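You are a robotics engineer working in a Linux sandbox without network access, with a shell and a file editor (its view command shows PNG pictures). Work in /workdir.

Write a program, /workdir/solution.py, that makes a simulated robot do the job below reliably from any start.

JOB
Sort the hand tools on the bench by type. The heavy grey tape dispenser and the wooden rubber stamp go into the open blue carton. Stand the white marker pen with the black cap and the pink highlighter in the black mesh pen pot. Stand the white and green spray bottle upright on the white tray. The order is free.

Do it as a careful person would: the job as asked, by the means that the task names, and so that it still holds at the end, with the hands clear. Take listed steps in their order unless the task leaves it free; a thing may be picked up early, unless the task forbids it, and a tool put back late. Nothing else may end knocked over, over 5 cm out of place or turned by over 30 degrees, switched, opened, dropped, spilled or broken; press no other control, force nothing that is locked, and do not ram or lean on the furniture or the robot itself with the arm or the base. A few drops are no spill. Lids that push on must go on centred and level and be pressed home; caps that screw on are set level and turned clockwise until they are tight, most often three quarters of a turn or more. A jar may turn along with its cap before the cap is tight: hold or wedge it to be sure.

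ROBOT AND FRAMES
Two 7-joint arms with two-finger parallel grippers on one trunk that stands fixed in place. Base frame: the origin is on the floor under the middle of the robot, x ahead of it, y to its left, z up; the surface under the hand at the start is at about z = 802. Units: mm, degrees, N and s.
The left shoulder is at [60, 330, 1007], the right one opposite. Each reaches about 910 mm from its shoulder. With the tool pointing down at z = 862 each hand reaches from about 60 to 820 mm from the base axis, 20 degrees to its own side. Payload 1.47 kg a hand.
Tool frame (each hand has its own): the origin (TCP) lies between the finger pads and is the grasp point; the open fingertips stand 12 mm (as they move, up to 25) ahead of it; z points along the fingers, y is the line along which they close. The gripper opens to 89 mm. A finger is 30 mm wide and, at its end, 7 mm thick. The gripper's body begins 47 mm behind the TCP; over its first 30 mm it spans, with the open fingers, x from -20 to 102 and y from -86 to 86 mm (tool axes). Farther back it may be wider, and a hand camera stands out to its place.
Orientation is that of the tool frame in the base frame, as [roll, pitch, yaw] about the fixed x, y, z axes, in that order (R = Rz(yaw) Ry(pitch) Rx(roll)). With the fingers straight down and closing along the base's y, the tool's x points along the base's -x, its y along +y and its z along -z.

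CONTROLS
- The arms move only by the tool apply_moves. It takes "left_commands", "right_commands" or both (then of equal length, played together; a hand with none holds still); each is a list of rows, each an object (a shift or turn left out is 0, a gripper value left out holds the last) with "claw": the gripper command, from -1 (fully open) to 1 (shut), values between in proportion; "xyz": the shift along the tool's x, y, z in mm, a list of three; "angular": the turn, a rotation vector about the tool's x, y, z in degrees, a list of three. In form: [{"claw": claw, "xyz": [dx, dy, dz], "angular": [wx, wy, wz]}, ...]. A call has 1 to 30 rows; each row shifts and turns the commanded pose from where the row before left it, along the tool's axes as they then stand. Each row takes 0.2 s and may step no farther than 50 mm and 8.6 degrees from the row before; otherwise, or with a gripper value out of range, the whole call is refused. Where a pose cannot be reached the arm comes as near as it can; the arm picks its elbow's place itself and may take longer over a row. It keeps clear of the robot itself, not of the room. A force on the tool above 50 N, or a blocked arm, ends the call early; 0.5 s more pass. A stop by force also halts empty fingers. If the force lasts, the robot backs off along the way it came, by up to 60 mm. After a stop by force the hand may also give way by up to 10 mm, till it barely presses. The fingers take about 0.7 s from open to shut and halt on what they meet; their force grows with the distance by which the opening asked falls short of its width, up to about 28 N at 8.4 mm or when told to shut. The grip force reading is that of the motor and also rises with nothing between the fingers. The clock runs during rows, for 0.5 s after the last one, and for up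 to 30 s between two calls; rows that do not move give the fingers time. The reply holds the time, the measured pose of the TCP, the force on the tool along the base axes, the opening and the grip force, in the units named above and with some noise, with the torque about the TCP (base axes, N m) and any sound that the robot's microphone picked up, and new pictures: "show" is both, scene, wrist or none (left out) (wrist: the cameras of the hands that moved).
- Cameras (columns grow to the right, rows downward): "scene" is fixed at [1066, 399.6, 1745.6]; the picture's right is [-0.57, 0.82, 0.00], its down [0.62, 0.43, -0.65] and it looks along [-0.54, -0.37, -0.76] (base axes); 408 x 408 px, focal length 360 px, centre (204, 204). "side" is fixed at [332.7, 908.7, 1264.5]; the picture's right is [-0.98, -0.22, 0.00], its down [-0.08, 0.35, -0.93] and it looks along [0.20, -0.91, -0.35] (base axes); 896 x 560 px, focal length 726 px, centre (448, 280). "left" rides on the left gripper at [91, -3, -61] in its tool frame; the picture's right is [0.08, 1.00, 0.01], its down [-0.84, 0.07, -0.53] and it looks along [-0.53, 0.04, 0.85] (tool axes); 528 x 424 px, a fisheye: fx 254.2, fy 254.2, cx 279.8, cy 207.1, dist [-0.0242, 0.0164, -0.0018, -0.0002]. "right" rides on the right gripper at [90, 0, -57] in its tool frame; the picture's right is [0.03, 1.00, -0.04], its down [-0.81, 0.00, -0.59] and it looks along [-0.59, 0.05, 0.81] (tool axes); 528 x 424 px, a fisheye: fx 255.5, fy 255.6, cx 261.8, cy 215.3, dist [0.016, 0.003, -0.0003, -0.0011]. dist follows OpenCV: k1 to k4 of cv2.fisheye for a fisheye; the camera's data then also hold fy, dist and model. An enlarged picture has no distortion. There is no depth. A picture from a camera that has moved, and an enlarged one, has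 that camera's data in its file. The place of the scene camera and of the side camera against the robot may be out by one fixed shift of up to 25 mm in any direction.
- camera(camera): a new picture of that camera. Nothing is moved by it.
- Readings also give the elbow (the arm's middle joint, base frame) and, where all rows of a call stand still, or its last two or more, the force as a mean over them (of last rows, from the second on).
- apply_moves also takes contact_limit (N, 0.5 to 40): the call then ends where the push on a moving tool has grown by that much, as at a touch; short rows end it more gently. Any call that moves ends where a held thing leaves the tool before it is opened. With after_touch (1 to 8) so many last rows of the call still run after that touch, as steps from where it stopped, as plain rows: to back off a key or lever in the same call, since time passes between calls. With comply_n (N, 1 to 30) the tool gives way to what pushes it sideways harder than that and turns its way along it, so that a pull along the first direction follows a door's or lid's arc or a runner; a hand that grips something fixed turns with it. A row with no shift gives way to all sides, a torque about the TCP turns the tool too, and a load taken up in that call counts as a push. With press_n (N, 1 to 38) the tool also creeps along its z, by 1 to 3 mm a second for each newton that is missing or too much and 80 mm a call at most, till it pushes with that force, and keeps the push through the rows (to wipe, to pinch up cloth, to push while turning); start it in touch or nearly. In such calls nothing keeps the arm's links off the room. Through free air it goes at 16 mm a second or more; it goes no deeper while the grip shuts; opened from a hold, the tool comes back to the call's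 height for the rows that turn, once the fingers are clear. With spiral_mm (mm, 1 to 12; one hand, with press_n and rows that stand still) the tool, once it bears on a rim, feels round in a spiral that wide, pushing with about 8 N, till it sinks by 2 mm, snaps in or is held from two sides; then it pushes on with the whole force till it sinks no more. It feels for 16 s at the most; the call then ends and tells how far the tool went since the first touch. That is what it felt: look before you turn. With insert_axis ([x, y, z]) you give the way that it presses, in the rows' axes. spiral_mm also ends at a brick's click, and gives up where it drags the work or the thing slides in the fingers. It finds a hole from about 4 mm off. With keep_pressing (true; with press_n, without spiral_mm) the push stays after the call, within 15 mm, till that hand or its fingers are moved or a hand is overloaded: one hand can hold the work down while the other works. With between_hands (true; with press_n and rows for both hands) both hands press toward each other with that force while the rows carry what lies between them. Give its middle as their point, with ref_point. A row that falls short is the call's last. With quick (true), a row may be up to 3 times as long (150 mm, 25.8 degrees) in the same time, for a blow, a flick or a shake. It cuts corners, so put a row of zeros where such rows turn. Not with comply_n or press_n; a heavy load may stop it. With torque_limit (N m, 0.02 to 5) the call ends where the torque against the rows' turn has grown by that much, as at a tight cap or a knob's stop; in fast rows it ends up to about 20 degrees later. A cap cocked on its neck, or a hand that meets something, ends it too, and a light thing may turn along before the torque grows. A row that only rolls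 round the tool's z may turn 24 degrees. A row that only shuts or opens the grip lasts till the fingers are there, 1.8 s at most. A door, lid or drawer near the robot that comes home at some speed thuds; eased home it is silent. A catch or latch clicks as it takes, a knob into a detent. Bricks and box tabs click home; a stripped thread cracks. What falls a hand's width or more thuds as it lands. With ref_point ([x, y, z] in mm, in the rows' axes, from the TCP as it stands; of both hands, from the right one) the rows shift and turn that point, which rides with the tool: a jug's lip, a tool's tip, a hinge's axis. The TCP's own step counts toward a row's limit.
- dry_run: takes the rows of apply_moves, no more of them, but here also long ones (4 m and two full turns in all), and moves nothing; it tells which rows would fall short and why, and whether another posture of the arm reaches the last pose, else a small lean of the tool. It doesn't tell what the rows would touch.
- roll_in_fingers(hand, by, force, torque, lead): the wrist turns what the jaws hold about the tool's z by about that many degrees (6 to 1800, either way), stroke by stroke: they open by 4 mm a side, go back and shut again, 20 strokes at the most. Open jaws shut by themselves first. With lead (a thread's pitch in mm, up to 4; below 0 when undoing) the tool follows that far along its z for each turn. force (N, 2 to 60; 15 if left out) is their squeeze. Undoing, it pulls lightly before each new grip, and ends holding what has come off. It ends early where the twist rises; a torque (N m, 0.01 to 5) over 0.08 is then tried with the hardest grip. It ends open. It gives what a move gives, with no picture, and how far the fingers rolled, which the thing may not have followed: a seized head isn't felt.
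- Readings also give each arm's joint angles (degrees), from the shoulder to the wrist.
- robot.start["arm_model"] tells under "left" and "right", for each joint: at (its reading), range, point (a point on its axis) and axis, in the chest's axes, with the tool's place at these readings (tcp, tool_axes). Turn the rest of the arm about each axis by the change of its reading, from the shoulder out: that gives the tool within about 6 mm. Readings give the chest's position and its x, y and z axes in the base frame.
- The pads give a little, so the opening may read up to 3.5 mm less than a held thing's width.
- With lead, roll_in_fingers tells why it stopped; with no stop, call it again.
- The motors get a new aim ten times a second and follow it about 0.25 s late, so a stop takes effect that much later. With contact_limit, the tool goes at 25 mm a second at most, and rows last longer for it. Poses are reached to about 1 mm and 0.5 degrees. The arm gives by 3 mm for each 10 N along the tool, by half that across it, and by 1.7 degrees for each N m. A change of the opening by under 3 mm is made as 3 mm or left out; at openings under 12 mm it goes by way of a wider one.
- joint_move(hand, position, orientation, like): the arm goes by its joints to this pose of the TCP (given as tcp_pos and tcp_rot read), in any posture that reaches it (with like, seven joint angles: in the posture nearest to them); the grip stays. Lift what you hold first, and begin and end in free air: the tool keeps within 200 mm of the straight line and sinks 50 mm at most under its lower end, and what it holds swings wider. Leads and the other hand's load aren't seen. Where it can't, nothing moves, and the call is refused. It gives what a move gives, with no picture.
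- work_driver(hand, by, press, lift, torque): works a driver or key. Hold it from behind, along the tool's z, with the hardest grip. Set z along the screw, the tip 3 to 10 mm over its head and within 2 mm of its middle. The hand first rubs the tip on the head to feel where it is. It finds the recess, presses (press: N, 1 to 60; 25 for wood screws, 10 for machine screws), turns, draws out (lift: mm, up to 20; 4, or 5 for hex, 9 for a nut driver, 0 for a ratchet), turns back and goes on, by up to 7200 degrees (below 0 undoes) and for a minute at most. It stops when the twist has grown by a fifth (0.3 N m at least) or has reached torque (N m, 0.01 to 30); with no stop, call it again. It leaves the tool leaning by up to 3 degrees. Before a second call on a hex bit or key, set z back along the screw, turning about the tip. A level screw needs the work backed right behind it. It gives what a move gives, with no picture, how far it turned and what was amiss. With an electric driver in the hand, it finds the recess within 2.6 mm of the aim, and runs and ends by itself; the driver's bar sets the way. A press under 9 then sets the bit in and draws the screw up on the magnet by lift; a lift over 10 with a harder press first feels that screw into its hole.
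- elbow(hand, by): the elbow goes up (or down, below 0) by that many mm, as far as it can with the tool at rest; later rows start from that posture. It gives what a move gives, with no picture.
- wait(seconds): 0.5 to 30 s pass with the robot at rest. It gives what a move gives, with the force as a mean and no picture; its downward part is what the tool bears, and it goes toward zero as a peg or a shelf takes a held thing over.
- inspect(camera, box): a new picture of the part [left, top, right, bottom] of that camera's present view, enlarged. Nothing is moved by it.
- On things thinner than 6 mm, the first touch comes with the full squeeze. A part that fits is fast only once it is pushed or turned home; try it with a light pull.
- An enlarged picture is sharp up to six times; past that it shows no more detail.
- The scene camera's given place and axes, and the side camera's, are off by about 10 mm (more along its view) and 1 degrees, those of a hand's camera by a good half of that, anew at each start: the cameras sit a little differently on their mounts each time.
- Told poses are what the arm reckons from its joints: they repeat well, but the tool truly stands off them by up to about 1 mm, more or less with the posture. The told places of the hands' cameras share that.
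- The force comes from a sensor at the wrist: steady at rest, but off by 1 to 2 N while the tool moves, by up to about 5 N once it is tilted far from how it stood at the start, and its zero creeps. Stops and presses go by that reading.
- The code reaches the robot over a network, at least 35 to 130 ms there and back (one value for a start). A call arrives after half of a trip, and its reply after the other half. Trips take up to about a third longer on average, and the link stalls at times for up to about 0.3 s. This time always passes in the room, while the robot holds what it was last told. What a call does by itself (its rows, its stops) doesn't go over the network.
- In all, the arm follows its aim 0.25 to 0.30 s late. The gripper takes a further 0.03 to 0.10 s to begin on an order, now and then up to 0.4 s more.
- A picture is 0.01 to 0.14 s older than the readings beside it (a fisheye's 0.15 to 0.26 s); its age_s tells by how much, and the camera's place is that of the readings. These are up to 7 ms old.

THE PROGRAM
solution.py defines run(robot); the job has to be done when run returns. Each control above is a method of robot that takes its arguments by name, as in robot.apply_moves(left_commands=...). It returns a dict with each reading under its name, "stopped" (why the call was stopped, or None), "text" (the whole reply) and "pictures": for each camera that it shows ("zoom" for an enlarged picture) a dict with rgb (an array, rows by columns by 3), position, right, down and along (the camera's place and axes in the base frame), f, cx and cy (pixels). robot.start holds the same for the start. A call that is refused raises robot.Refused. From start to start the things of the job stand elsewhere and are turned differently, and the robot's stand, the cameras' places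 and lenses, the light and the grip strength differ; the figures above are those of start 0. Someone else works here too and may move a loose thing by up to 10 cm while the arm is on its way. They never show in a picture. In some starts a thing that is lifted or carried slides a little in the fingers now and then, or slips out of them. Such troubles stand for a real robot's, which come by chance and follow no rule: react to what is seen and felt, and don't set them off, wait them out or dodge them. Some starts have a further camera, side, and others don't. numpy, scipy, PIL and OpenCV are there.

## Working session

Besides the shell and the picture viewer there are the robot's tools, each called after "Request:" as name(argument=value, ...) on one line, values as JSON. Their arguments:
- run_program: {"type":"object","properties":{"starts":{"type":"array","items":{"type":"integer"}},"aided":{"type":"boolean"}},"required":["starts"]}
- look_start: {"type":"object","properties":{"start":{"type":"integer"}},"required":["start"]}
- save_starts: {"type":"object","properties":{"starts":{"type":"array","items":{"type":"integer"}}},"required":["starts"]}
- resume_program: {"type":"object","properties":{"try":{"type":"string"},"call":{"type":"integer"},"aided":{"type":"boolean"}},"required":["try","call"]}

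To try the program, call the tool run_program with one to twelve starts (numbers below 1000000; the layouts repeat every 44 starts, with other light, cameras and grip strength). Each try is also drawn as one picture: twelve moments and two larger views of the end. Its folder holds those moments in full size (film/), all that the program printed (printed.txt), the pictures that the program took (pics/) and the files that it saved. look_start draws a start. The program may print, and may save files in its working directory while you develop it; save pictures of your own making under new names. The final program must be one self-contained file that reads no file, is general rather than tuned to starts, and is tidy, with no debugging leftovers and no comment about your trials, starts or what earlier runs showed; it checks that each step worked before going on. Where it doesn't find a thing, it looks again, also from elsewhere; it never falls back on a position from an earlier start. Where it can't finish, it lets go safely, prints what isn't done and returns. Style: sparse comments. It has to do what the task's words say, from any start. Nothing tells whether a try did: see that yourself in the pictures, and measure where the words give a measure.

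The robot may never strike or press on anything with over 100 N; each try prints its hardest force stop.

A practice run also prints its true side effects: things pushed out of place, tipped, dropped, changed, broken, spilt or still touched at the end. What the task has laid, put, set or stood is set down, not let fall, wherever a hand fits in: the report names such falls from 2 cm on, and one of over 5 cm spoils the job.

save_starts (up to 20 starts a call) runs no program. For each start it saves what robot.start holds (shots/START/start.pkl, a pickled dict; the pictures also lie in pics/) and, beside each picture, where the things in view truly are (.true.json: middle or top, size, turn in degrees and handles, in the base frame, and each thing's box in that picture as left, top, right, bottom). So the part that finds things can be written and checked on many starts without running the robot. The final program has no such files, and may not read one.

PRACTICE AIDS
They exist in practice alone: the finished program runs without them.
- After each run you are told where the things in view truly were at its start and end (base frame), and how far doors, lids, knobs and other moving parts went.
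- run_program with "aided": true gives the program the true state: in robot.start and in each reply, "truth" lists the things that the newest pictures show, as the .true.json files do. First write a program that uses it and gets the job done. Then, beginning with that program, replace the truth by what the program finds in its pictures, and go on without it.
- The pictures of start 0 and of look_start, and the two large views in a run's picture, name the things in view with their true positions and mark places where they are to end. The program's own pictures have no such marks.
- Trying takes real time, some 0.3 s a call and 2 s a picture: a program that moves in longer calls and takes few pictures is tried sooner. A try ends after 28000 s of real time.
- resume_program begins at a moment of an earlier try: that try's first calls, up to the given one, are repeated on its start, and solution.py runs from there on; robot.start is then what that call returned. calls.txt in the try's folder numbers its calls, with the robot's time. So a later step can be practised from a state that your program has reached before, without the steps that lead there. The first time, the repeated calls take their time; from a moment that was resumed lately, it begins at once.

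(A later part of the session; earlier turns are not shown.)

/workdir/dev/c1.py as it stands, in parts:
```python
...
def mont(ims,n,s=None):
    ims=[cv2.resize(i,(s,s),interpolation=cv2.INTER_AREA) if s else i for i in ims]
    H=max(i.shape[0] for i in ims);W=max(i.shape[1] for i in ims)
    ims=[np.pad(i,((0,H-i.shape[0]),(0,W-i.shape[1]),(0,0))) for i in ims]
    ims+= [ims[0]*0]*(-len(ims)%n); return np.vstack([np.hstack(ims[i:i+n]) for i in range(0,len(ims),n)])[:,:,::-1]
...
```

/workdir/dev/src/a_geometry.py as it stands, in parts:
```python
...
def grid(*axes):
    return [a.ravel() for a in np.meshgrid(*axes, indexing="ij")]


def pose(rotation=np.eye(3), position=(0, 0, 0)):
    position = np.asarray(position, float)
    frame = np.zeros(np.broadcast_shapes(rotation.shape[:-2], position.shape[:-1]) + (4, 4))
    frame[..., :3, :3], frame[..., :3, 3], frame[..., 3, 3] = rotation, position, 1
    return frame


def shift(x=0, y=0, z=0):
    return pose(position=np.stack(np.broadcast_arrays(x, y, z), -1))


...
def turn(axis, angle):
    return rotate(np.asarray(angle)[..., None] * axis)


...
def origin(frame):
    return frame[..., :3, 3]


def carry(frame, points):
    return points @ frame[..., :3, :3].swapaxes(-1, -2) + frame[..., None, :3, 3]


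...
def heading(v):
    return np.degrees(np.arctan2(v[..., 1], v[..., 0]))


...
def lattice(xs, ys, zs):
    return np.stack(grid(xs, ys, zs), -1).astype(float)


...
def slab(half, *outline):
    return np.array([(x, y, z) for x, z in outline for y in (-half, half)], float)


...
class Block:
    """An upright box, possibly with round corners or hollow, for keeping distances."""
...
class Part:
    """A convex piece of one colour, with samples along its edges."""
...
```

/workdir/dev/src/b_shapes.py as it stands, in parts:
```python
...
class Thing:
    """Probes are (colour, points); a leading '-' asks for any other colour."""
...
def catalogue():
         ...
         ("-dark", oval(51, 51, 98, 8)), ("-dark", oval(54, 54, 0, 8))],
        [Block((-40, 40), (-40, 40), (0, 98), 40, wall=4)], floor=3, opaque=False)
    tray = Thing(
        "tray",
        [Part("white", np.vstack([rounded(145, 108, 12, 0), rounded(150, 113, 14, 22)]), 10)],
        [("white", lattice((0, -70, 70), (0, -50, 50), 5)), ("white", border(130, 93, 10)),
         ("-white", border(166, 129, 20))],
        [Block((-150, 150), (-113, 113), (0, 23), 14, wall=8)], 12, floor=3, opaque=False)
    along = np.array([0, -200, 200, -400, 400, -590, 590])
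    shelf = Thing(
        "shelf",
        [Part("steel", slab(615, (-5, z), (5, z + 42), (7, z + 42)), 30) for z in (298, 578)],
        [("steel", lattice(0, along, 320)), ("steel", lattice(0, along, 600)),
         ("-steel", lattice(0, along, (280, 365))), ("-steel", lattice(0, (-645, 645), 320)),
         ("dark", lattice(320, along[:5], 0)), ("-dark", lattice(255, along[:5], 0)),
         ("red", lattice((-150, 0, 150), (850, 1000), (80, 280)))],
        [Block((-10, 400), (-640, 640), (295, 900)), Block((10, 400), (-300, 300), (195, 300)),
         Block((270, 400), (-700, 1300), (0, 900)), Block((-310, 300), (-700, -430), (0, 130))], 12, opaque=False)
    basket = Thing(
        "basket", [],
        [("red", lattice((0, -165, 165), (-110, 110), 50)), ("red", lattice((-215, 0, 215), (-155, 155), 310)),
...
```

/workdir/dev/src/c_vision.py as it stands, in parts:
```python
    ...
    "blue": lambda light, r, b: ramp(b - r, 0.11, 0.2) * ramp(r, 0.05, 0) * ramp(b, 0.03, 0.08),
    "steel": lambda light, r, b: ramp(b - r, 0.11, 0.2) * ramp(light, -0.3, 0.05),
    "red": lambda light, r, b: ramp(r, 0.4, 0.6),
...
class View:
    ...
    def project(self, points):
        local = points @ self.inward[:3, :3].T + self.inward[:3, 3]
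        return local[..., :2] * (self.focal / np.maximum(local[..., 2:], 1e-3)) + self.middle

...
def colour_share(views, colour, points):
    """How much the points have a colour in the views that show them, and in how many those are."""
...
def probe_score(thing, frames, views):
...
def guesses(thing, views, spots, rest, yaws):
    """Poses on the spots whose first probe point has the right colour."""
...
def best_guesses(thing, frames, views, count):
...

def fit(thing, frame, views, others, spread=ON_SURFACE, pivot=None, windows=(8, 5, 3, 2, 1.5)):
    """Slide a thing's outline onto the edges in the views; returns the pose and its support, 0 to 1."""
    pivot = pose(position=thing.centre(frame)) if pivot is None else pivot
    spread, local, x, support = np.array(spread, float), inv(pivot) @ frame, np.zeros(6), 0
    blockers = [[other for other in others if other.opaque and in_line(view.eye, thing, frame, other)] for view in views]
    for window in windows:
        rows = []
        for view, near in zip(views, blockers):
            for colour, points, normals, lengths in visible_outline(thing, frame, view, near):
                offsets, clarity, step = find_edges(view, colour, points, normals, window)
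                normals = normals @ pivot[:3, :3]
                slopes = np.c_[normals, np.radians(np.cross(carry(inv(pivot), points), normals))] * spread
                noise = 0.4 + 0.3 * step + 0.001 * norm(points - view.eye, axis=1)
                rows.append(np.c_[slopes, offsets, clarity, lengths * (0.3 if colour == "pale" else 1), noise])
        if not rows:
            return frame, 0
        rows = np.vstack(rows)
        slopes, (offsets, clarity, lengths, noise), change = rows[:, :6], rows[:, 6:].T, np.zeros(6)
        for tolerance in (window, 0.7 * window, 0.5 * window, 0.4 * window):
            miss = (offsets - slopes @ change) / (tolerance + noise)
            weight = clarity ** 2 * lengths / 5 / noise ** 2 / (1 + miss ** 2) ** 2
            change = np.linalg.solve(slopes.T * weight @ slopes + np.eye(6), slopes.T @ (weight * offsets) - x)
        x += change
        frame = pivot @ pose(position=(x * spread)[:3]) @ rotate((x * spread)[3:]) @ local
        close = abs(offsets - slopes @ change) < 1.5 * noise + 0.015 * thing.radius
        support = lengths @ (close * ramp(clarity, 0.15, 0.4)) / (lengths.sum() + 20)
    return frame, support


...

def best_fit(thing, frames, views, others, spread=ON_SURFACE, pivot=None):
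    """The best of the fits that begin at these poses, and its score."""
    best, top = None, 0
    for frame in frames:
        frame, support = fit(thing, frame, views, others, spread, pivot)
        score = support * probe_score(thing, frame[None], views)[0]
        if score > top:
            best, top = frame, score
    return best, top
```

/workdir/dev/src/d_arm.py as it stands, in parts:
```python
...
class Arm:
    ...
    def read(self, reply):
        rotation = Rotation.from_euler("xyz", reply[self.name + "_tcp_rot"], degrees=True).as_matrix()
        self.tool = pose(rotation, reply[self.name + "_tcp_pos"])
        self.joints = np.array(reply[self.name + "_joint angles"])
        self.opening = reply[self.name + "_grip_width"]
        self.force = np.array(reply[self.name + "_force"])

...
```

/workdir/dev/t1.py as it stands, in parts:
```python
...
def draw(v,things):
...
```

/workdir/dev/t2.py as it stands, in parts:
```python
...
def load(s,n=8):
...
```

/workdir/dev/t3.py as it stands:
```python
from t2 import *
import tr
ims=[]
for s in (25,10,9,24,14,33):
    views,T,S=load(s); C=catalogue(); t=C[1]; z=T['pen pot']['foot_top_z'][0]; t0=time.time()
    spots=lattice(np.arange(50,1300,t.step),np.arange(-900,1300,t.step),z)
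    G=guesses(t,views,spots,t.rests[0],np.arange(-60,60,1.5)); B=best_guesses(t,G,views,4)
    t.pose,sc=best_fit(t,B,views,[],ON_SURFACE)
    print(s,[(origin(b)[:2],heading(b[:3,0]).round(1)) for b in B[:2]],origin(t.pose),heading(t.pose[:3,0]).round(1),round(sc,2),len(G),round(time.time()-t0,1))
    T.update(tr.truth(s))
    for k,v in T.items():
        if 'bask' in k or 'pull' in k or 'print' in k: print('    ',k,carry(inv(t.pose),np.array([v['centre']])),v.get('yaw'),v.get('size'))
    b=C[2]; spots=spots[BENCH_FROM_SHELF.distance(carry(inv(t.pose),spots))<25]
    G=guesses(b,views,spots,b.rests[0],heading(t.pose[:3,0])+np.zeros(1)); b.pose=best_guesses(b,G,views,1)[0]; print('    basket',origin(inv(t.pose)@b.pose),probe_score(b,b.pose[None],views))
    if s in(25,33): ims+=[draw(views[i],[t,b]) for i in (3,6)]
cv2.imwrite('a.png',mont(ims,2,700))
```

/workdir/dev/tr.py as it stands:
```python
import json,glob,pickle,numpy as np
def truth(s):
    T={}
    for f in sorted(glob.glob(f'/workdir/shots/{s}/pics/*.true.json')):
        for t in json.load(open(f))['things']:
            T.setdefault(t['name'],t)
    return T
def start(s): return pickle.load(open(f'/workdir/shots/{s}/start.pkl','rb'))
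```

```bash
cd /workdir/dev; python - <<'E'
p='src/b_shapes.py'; s=open(p).read()
s=s.replace('''        [Part("steel", slab(615, (-5, z), (5, z + 42), (7, z + 42)), 30) for z in (298, 578)],
''','''        [Part(None, lattice((285, 290), (-615, 615), (0, 620)), 600),
         *[Part("steel", slab(615, (-5, z), (5, z + 42), (7, z + 42)), 30) for z in (298, 578)]],
''')
open(p,'w').write(s)
E
python t3.py
```

```text
25 [(array([ 986., -204.]), np.float64(4.5)), (array([ 986., -228.]), np.float64(-1.5))] [1014.8 -205.9  807.7] 2.6 0.62 86800 1.7
    basket [-89.7 884.7   0.2] [0.8]
10 [(array([ 986., -156.]), np.float64(3.0)), (array([974.,  24.]), np.float64(4.5))] [1001.  -179.3  808.5] 7.1 0.43 68720 1.4
    basket [-70.9 928.3  -4.5] [0.8]
9 [(array([938.,  12.]), np.float64(0.0)), (array([ 974., -168.]), np.float64(6.0))] [ 977.4 -168.6  804.5] 5.5 0.23 41200 0.9
    basket [-155.7  909.2    1.6] [0.8]
24 [(array([914., -96.]), np.float64(0.0)), (array([ 914., -204.]), np.float64(3.0))] [ 937.8 -235.6  797.3] 2.8 0.54 80560 1.3
     bench basket pull handle [[-309.2  892.5  223.7]] None None
     bench basket front handle [[-208.1  892.6  359.7]] None None
    basket [-33.8 900.1  -2.3] [0.8]
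14 [(array([1010.,   60.]), np.float64(-10.5)), (array([986., -96.]), np.float64(-16.5))] [ 964.1 -353.   799.8] -7.4 0.46 80560 1.5
     bench basket pull handle [[-317.1  932.1  221.1]] None None
    basket [-50.8 955.5  -4.9] [0.8]
33 [(array([902., 432.]), np.float64(36.0)), (array([938., 372.]), np.float64(36.0))] [948.9 423.2 797.9] 37.3 0.5 98080 1.8
     bench basket pull handle [[-328.   915.2  226.1]] None None
     bench basket front handle [[-226.8  916.   362.1]] None None
    basket [-397.2 -511.6    0.1] [0.6]
```

View /workdir/dev/a.png

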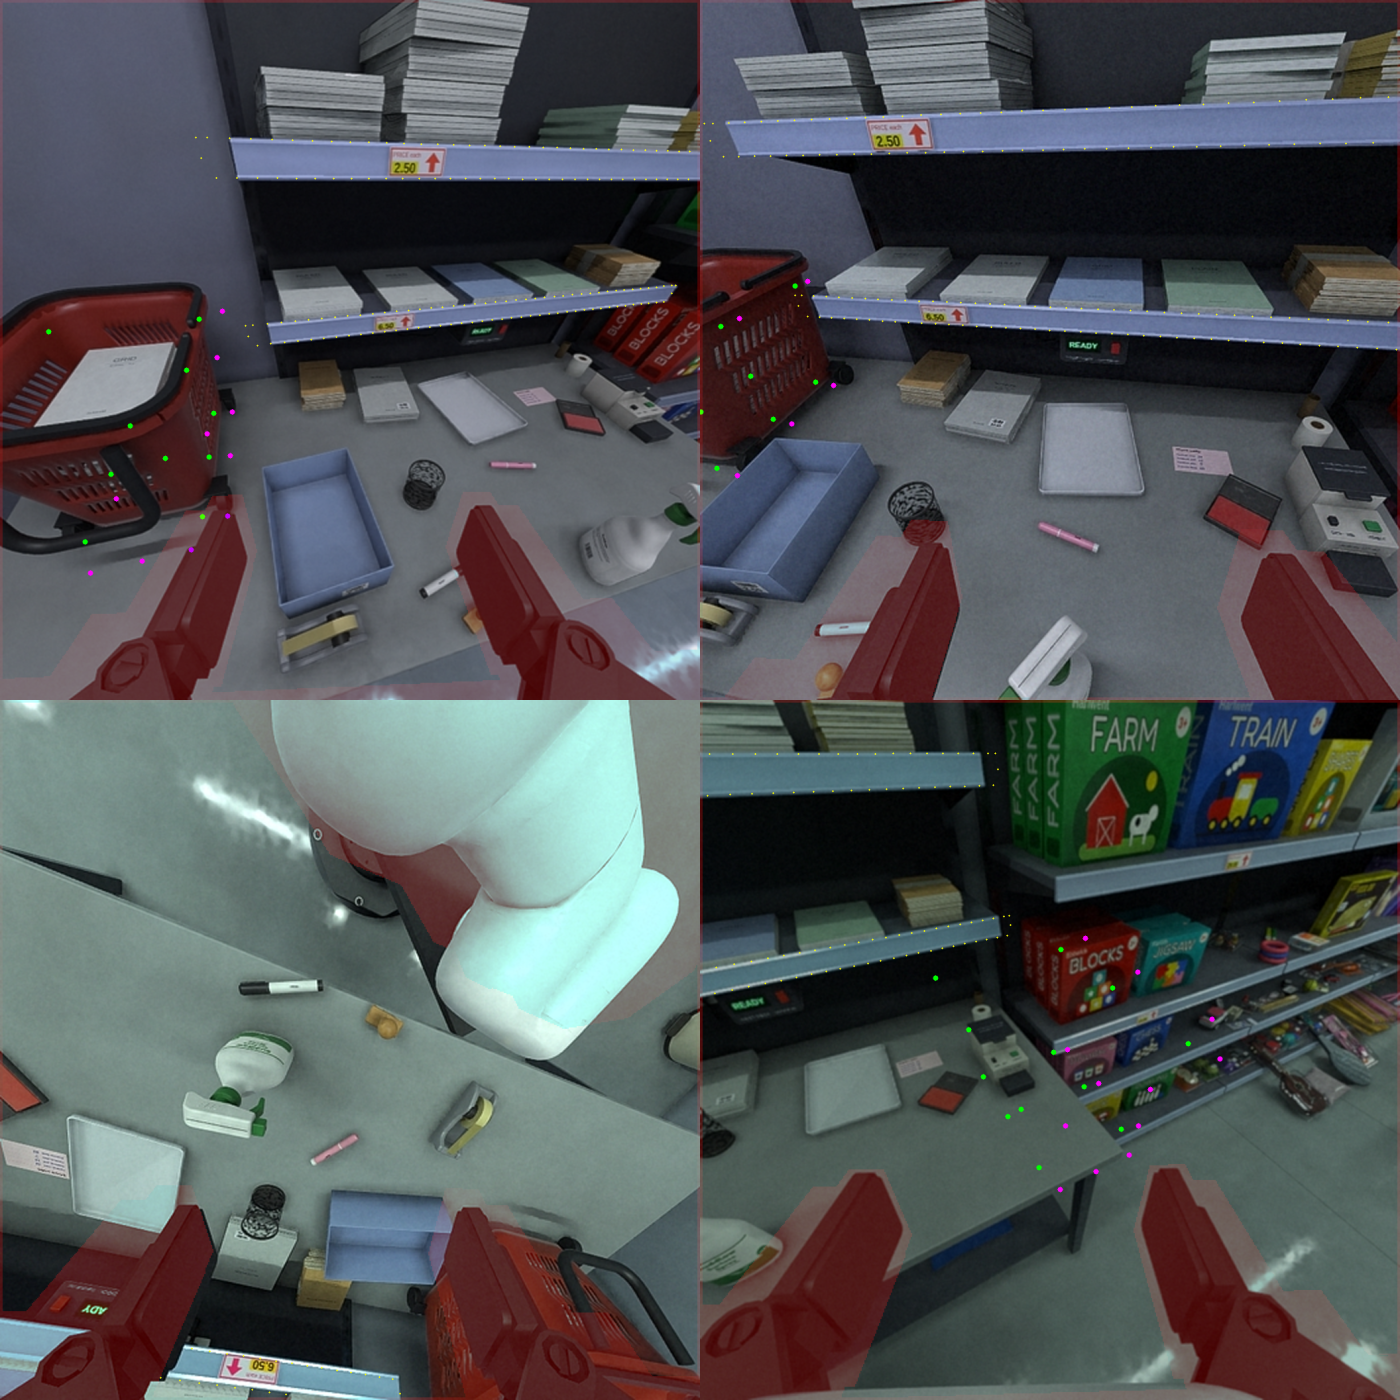

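```bash
cd /workdir/dev; python - <<'E'
p='src/b_shapes.py'; s=open(p).read()
a=s.index('    along = np.array([0, -200'); 
s=s[:a]+'''    along = np.array([0, -250, 250, -500, 500])
    shelf = Thing(
        "shelf",
        [Part(None, lattice((285, 290), (-600, 600), (0, 620)), 600),
         *[Part("steel", slab(600, (-5, z), (5, z + 42), (7, z + 42)), 20) for z in (298, 578)]],
        [("steel", lattice(0, along, 320)), ("steel", lattice(0, along, 600)),
         ("-steel", lattice(0, along, (280, 365, 560))), ("steel", lattice(0, (-585, 585), (320, 600))),
         ("-steel", lattice(0, (-615, 615), (320, 600))), ("red", lattice((-150, 0, 150), (830, 1000), (80, 280)))],
        [Block((-10, 400), (-620, 620), (295, 900)), Block((10, 400), (-150, 150), (195, 300)),
         Block((270, 400), (-700, 1300), (0, 900)), Block((-310, 300), (-700, -430), (0, 130)),
         Block((-300, 250), (712, 1118), (170, 385), 70), Block((-265, 215), (735, 1095), (0, 170)),
         Block((-350, -275), (800, 1030), (150, 350))], 12, opaque=False)
    return carton, shelf, tray, pot, bottle, dispenser, stamp, highlighter, marker


BENCH_HEIGHT = 800
BENCH_FROM_SHELF = Block((-595, 280), (-620, 1250), (-1000, 1000))
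'''
open(p,'w').write(s)
E
cat > t3.py <<'E'
from t2 import *
import tr
def wire(im,v,F,b):
    c=carry(F,b.corners)
    for i in range(8):
        for k in (1,2,4):
            if not i&k:
                P=c[i]+np.linspace(0,1,60)[:,None]*(c[i|k]-c[i]); P=P[carry(v.inward,P)[:,2]>30]
                if len(P)>1: cv2.polylines(im,[(v.project(P)*2+1).astype(np.int32)],False,(0,255,255),1)
if __name__=='__main__':
  ims=[]
  for s in (25,10,9,24,14,33):
    views,T,S=load(s); C=catalogue(); t=C[1]; z=T['pen pot']['foot_top_z'][0]; t0=time.time()
    spots=lattice(np.arange(50,1300,t.step),np.arange(-900,1300,t.step),z)
    G=guesses(t,views,spots,t.rests[0],np.arange(-60,60,2)); B=best_guesses(t,G,views,4)
    t.pose,sc=best_fit(t,B,views,[],ON_SURFACE)
    B=best_guesses(t,t.pose@shift(y=np.arange(-400,400,5)),views,1)
    t.pose,sc=best_fit(t,B,views,[],ON_SURFACE)
    print(s,origin(t.pose),heading(t.pose[:3,0]).round(1),round(sc,2),len(G),round(time.time()-t0,1))
    T.update(tr.truth(s))
    for k,v in T.items():
        if 'bask' in k or 'pull' in k or 'print' in k: print('    ',k,carry(inv(t.pose),np.array([v['centre']])),v.get('yaw'),v.get('size'))
    if s in(25,9):
        for i in (3,4,7):
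            im=draw(views[i],[t]); ims.append(im)
            for b in t.blocks+[Block((-595, 280), (-620, 1250), (0, 0))]: wire(im,views[i],t.pose,b)
  cv2.imwrite('a.png',mont(ims,3,640))
E
python t3.py
```

```text
25 [1016.3 -236.7  807.7] 2.6 0.74 65100 1.2
10 [ 998.5 -164.6  808.9] 7.1 0.4 51540 1.0
9 [ 984.  -234.8  804.4] 5.5 0.22 30900 0.7
24 [ 938.9 -260.2  797.4] 2.8 0.68 60420 0.9
     bench basket pull handle [[-308.8  917.3  223.5]] None None
     bench basket front handle [[-207.6  917.4  359.5]] None None
14 [ 965.  -338.2  800.3] -7.5 0.66 60420 1.0
     bench basket pull handle [[-317.7  916.8  220.6]] None None
33 [940.9 436.8 797.2] 37.3 0.58 73560 1.2
     bench basket pull handle [[-330.4  899.4  226.9]] None None
     bench basket front handle [[-229.2  900.2  362.9]] None None
```

View /workdir/dev/a.png

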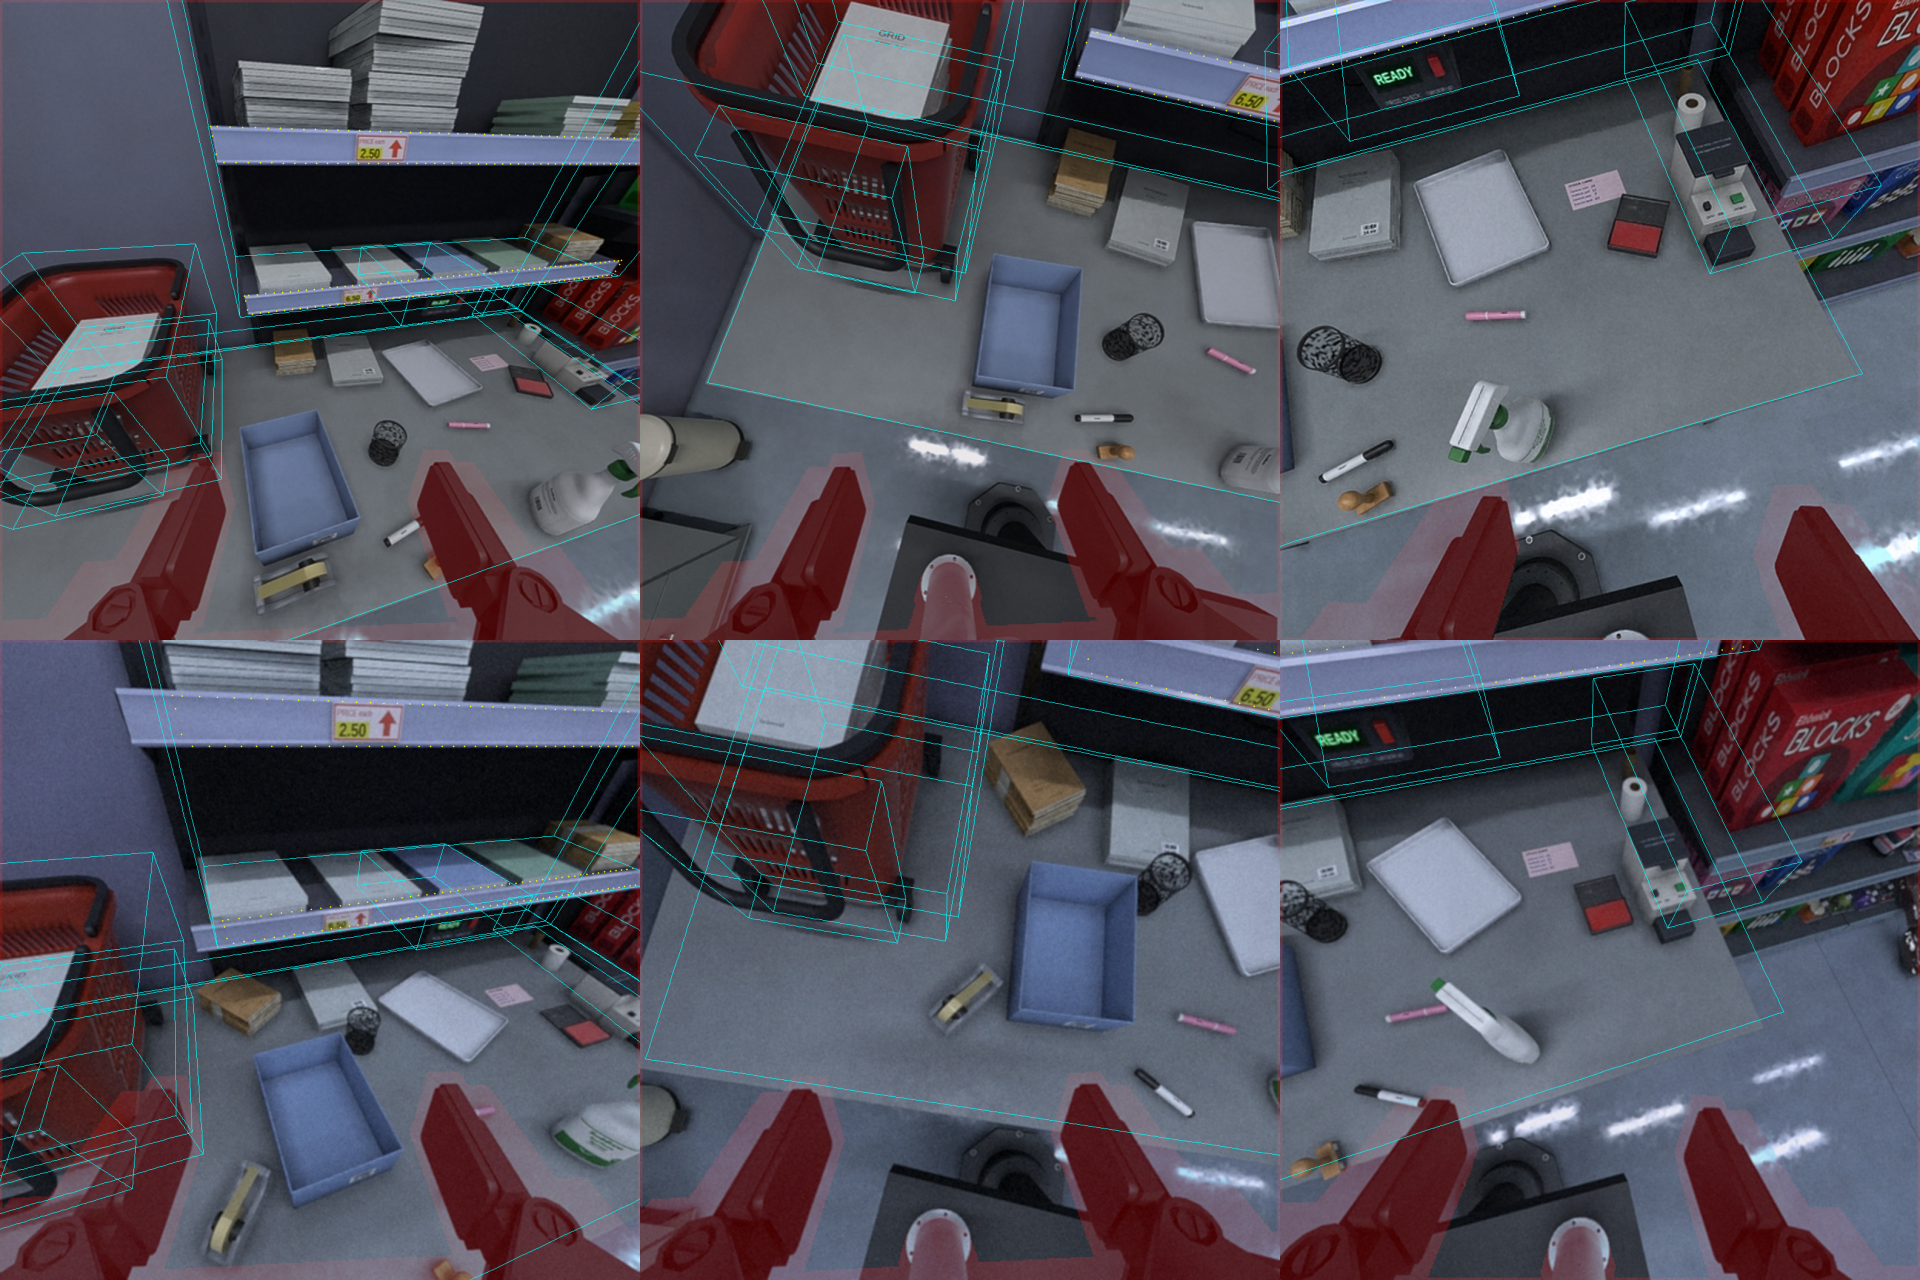

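```bash
cd /workdir/dev; python - <<'E'
p='src/b_shapes.py'; s=open(p).read()
a=s.index('        [("steel", lattice(0, along, 320))'); b=s.index('        [Block((-10, 400)')
s=s[:a]+'''        [("steel", lattice(0, along, 320)), ("steel", lattice(0, along, (587, 611))), ("dark", lattice(0, along, 565)),
         ("red", lattice((-150, 0, 150), (830, 1000), (80, 280))), ("-steel", lattice(0, along, (285, 353))),
         ("steel", lattice(0, (-585, 585), (320, 600))), ("-steel", lattice(0, (-615, 615), (320, 600))),
         ("dark", lattice(285, 575, (420, 500))), ("-dark", lattice(285, 680, (420, 500)))],
'''+s[b:]
open(p,'w').write(s)
p='src/c_vision.py'; s=open(p).read()
s=s.replace(", pivot=None, windows=(8, 5, 3, 2, 1.5)):",", pivot=None):").replace("for window in windows:","for window in np.geomspace(1.6 * thing.step, 1.5, 4 + thing.step // 4):")
open(p,'w').write(s)
E
python t3.py
```

```text
25 [1016.3 -236.7  807.7] 2.6 0.77 65100 1.1
10 [ 998.5 -164.6  808.8] 7.1 0.47 51540 1.0
9 [ 971.9 -224.3  804.7] 7.0 0.26 30900 0.7
24 [ 938.8 -260.3  797.4] 2.8 0.71 60420 0.9
     bench basket pull handle [[-308.7  917.3  223.5]] None None
     bench basket front handle [[-207.6  917.4  359.5]] None None
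14 [ 965.  -338.2  800.3] -7.4 0.68 60420 1.1
     bench basket pull handle [[-317.5  916.9  220.6]] None None
33 [941.  436.8 797.2] 37.3 0.53 73560 1.3
     bench basket pull handle [[-330.4  899.5  226.9]] None None
     bench basket front handle [[-229.2  900.3  362.9]] None None
```

```bash
cd /workdir/dev; cat > t4.py <<'E'
from t3 import *
ims=[]
for s in (9,10):
    views,T,S=load(s); t=catalogue()[1]; z=T['pen pot']['foot_top_z'][0]
    F=pose(position=[972,-200,z])@turn(Z,7)
    x,y,a=grid(np.arange(-60,60,5),np.arange(-100,100,5),np.arange(-3,3,.5)); G=F@shift(x,y)@turn(Z,a); sc=probe_score(t,G,views); F=G[sc.argmax()]
    print(s,origin(F),heading(F[:3,0]),sc.max())
    for c,P in t.probes: print(c,(colour_share(views,c.lstrip('-'),carry(F,P))[0]*10).round())
    t.pose,su=fit(t,F,views,[],ANY_HEIGHT); print(origin(t.pose),heading(t.pose[:3,0]),su,z)
    ims+=[draw(views[i],[t]) for i in (3,6)]
cv2.imwrite('a.png',mont(ims,2,800))
E
python t4.py
```

```text
9 [ 983.2 -168.4  806. ] 5.5 0.6696096076548502
steel [5. 3. 1. 4. 5.]
steel [2. 3. 3. 4. 1. 1. 2. 4. 4. 2.]
dark [10. 10. 10. 10. 10.]
red [10.  3.  9. 10.  7.  5.  5.  9. 10. 10.  3. 10.]
-steel [ 0. 10.  0.  0.  0.  0.  0.  0.  1.  0.]
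steel [5. 0. 4. 4.]
-steel [0. 0. 0. 3.]
dark [10. 10.]
-dark [0. 0.]
[ 966.9 -181.8  804.7] 7.005736230542552 0.43050518482349903 806.0
10 [1018.6 -169.1  804. ] 8.0 0.7468644046902068
steel [5. 5. 5. 6. 6.]
steel [5. 6. 5. 5. 5. 5. 0. 0. 6. 6.]
dark [10. 10. 10.  0.  5.]
red [10.  7.  9.  5.  9.  3. 10.  0. 10. 10.  5.  0.]
-steel [0. 0. 0. 0. 0. 0. 0. 0. 0. 0.]
steel [5. 0. 6. 5.]
-steel [0. 0. 0. 2.]
dark [10. 10.]
-dark [0. 0.]
[ 998.5 -164.6  808.8] 7.0729073671074145 0.6622957341895932 804.0
```

View /workdir/dev/a.png

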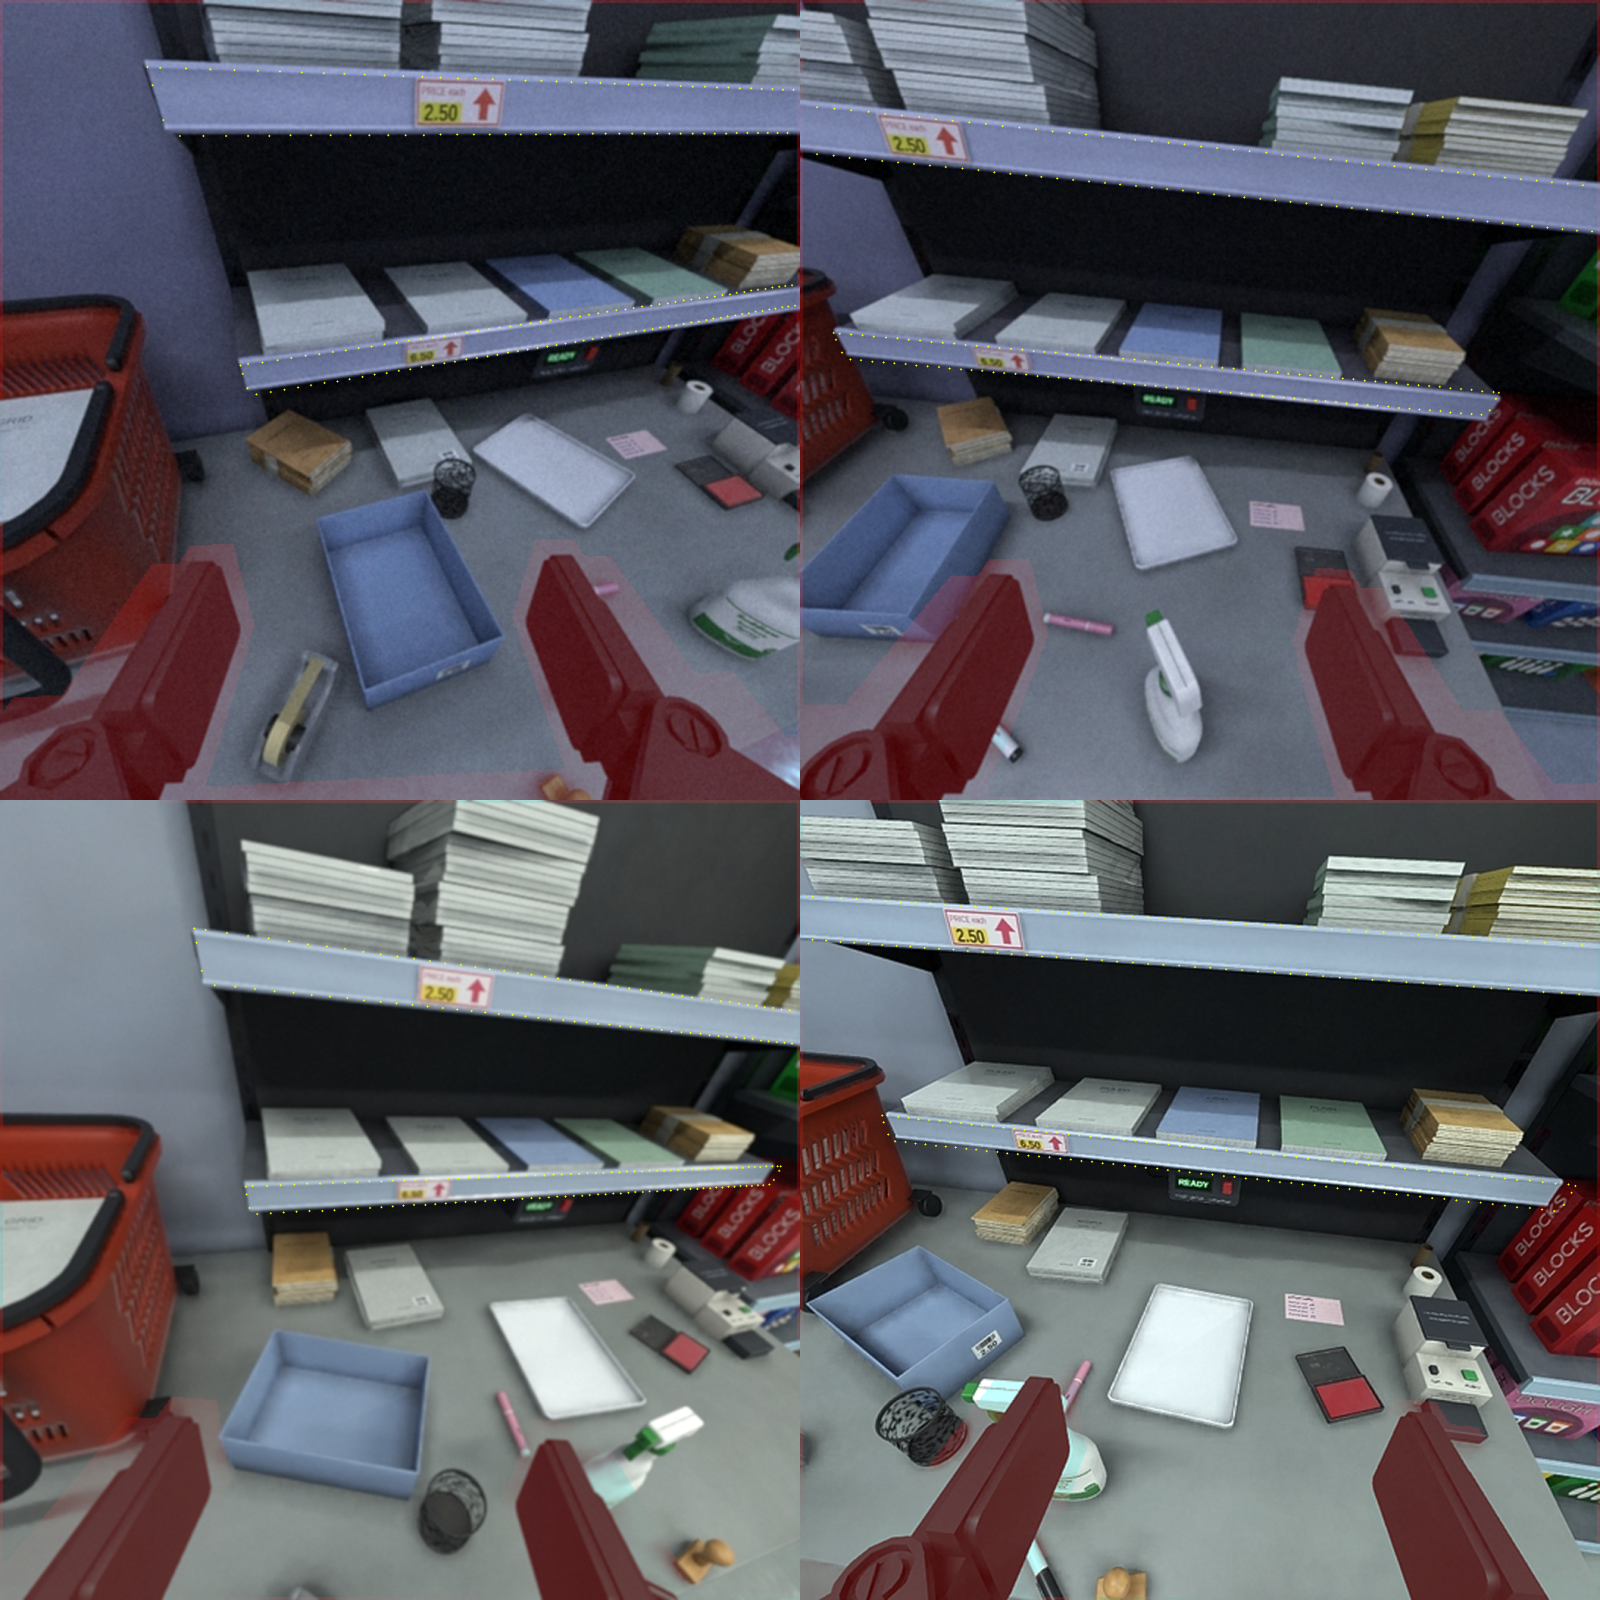

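```bash
cd /workdir/dev; sed -i 's/"steel": lambda light, r, b: ramp(b - r, 0.11, 0.2)/"steel": lambda light, r, b: ramp(b - r, 0.03, 0.09)/' src/c_vision.py; python t3.py; python t4.py | grep -v '^-\?[a-z]'
```

```text
25 [1016.2 -236.7  807.7] 2.6 0.8 131640 1.9
10 [1011.5 -161.3  808.6] 7.0 0.75 93240 1.5
9 [ 959.8 -181.1  808. ] 5.4 0.7 116940 1.6
24 [ 937.8 -260.5  798.1] 2.8 0.82 74100 1.2
     bench basket pull handle [[-307.6  917.5  222.9]] None None
     bench basket front handle [[-206.5  917.6  358.9]] None None
14 [ 965.9 -338.4  800.4] -7.2 0.76 66300 1.2
     bench basket pull handle [[-315.2  918.   220.5]] None None
33 [940.2 423.3 798.2] 38.3 0.52 93360 1.5
     bench basket pull handle [[-306.2  915.   225.9]] None None
     bench basket front handle [[-205.   914.2  361.9]] None None
9 [ 964.6 -180.8  806. ] 6.5 0.8903948065134876
[ 959.7 -181.1  808. ] 5.364613468035648 0.8348913764335724 806.0
10 [1019.2 -174.1  804. ] 8.0 0.86550392590525
[1011.5 -161.3  808.6] 6.9923536459132345 0.9260289318787741 804.0
```

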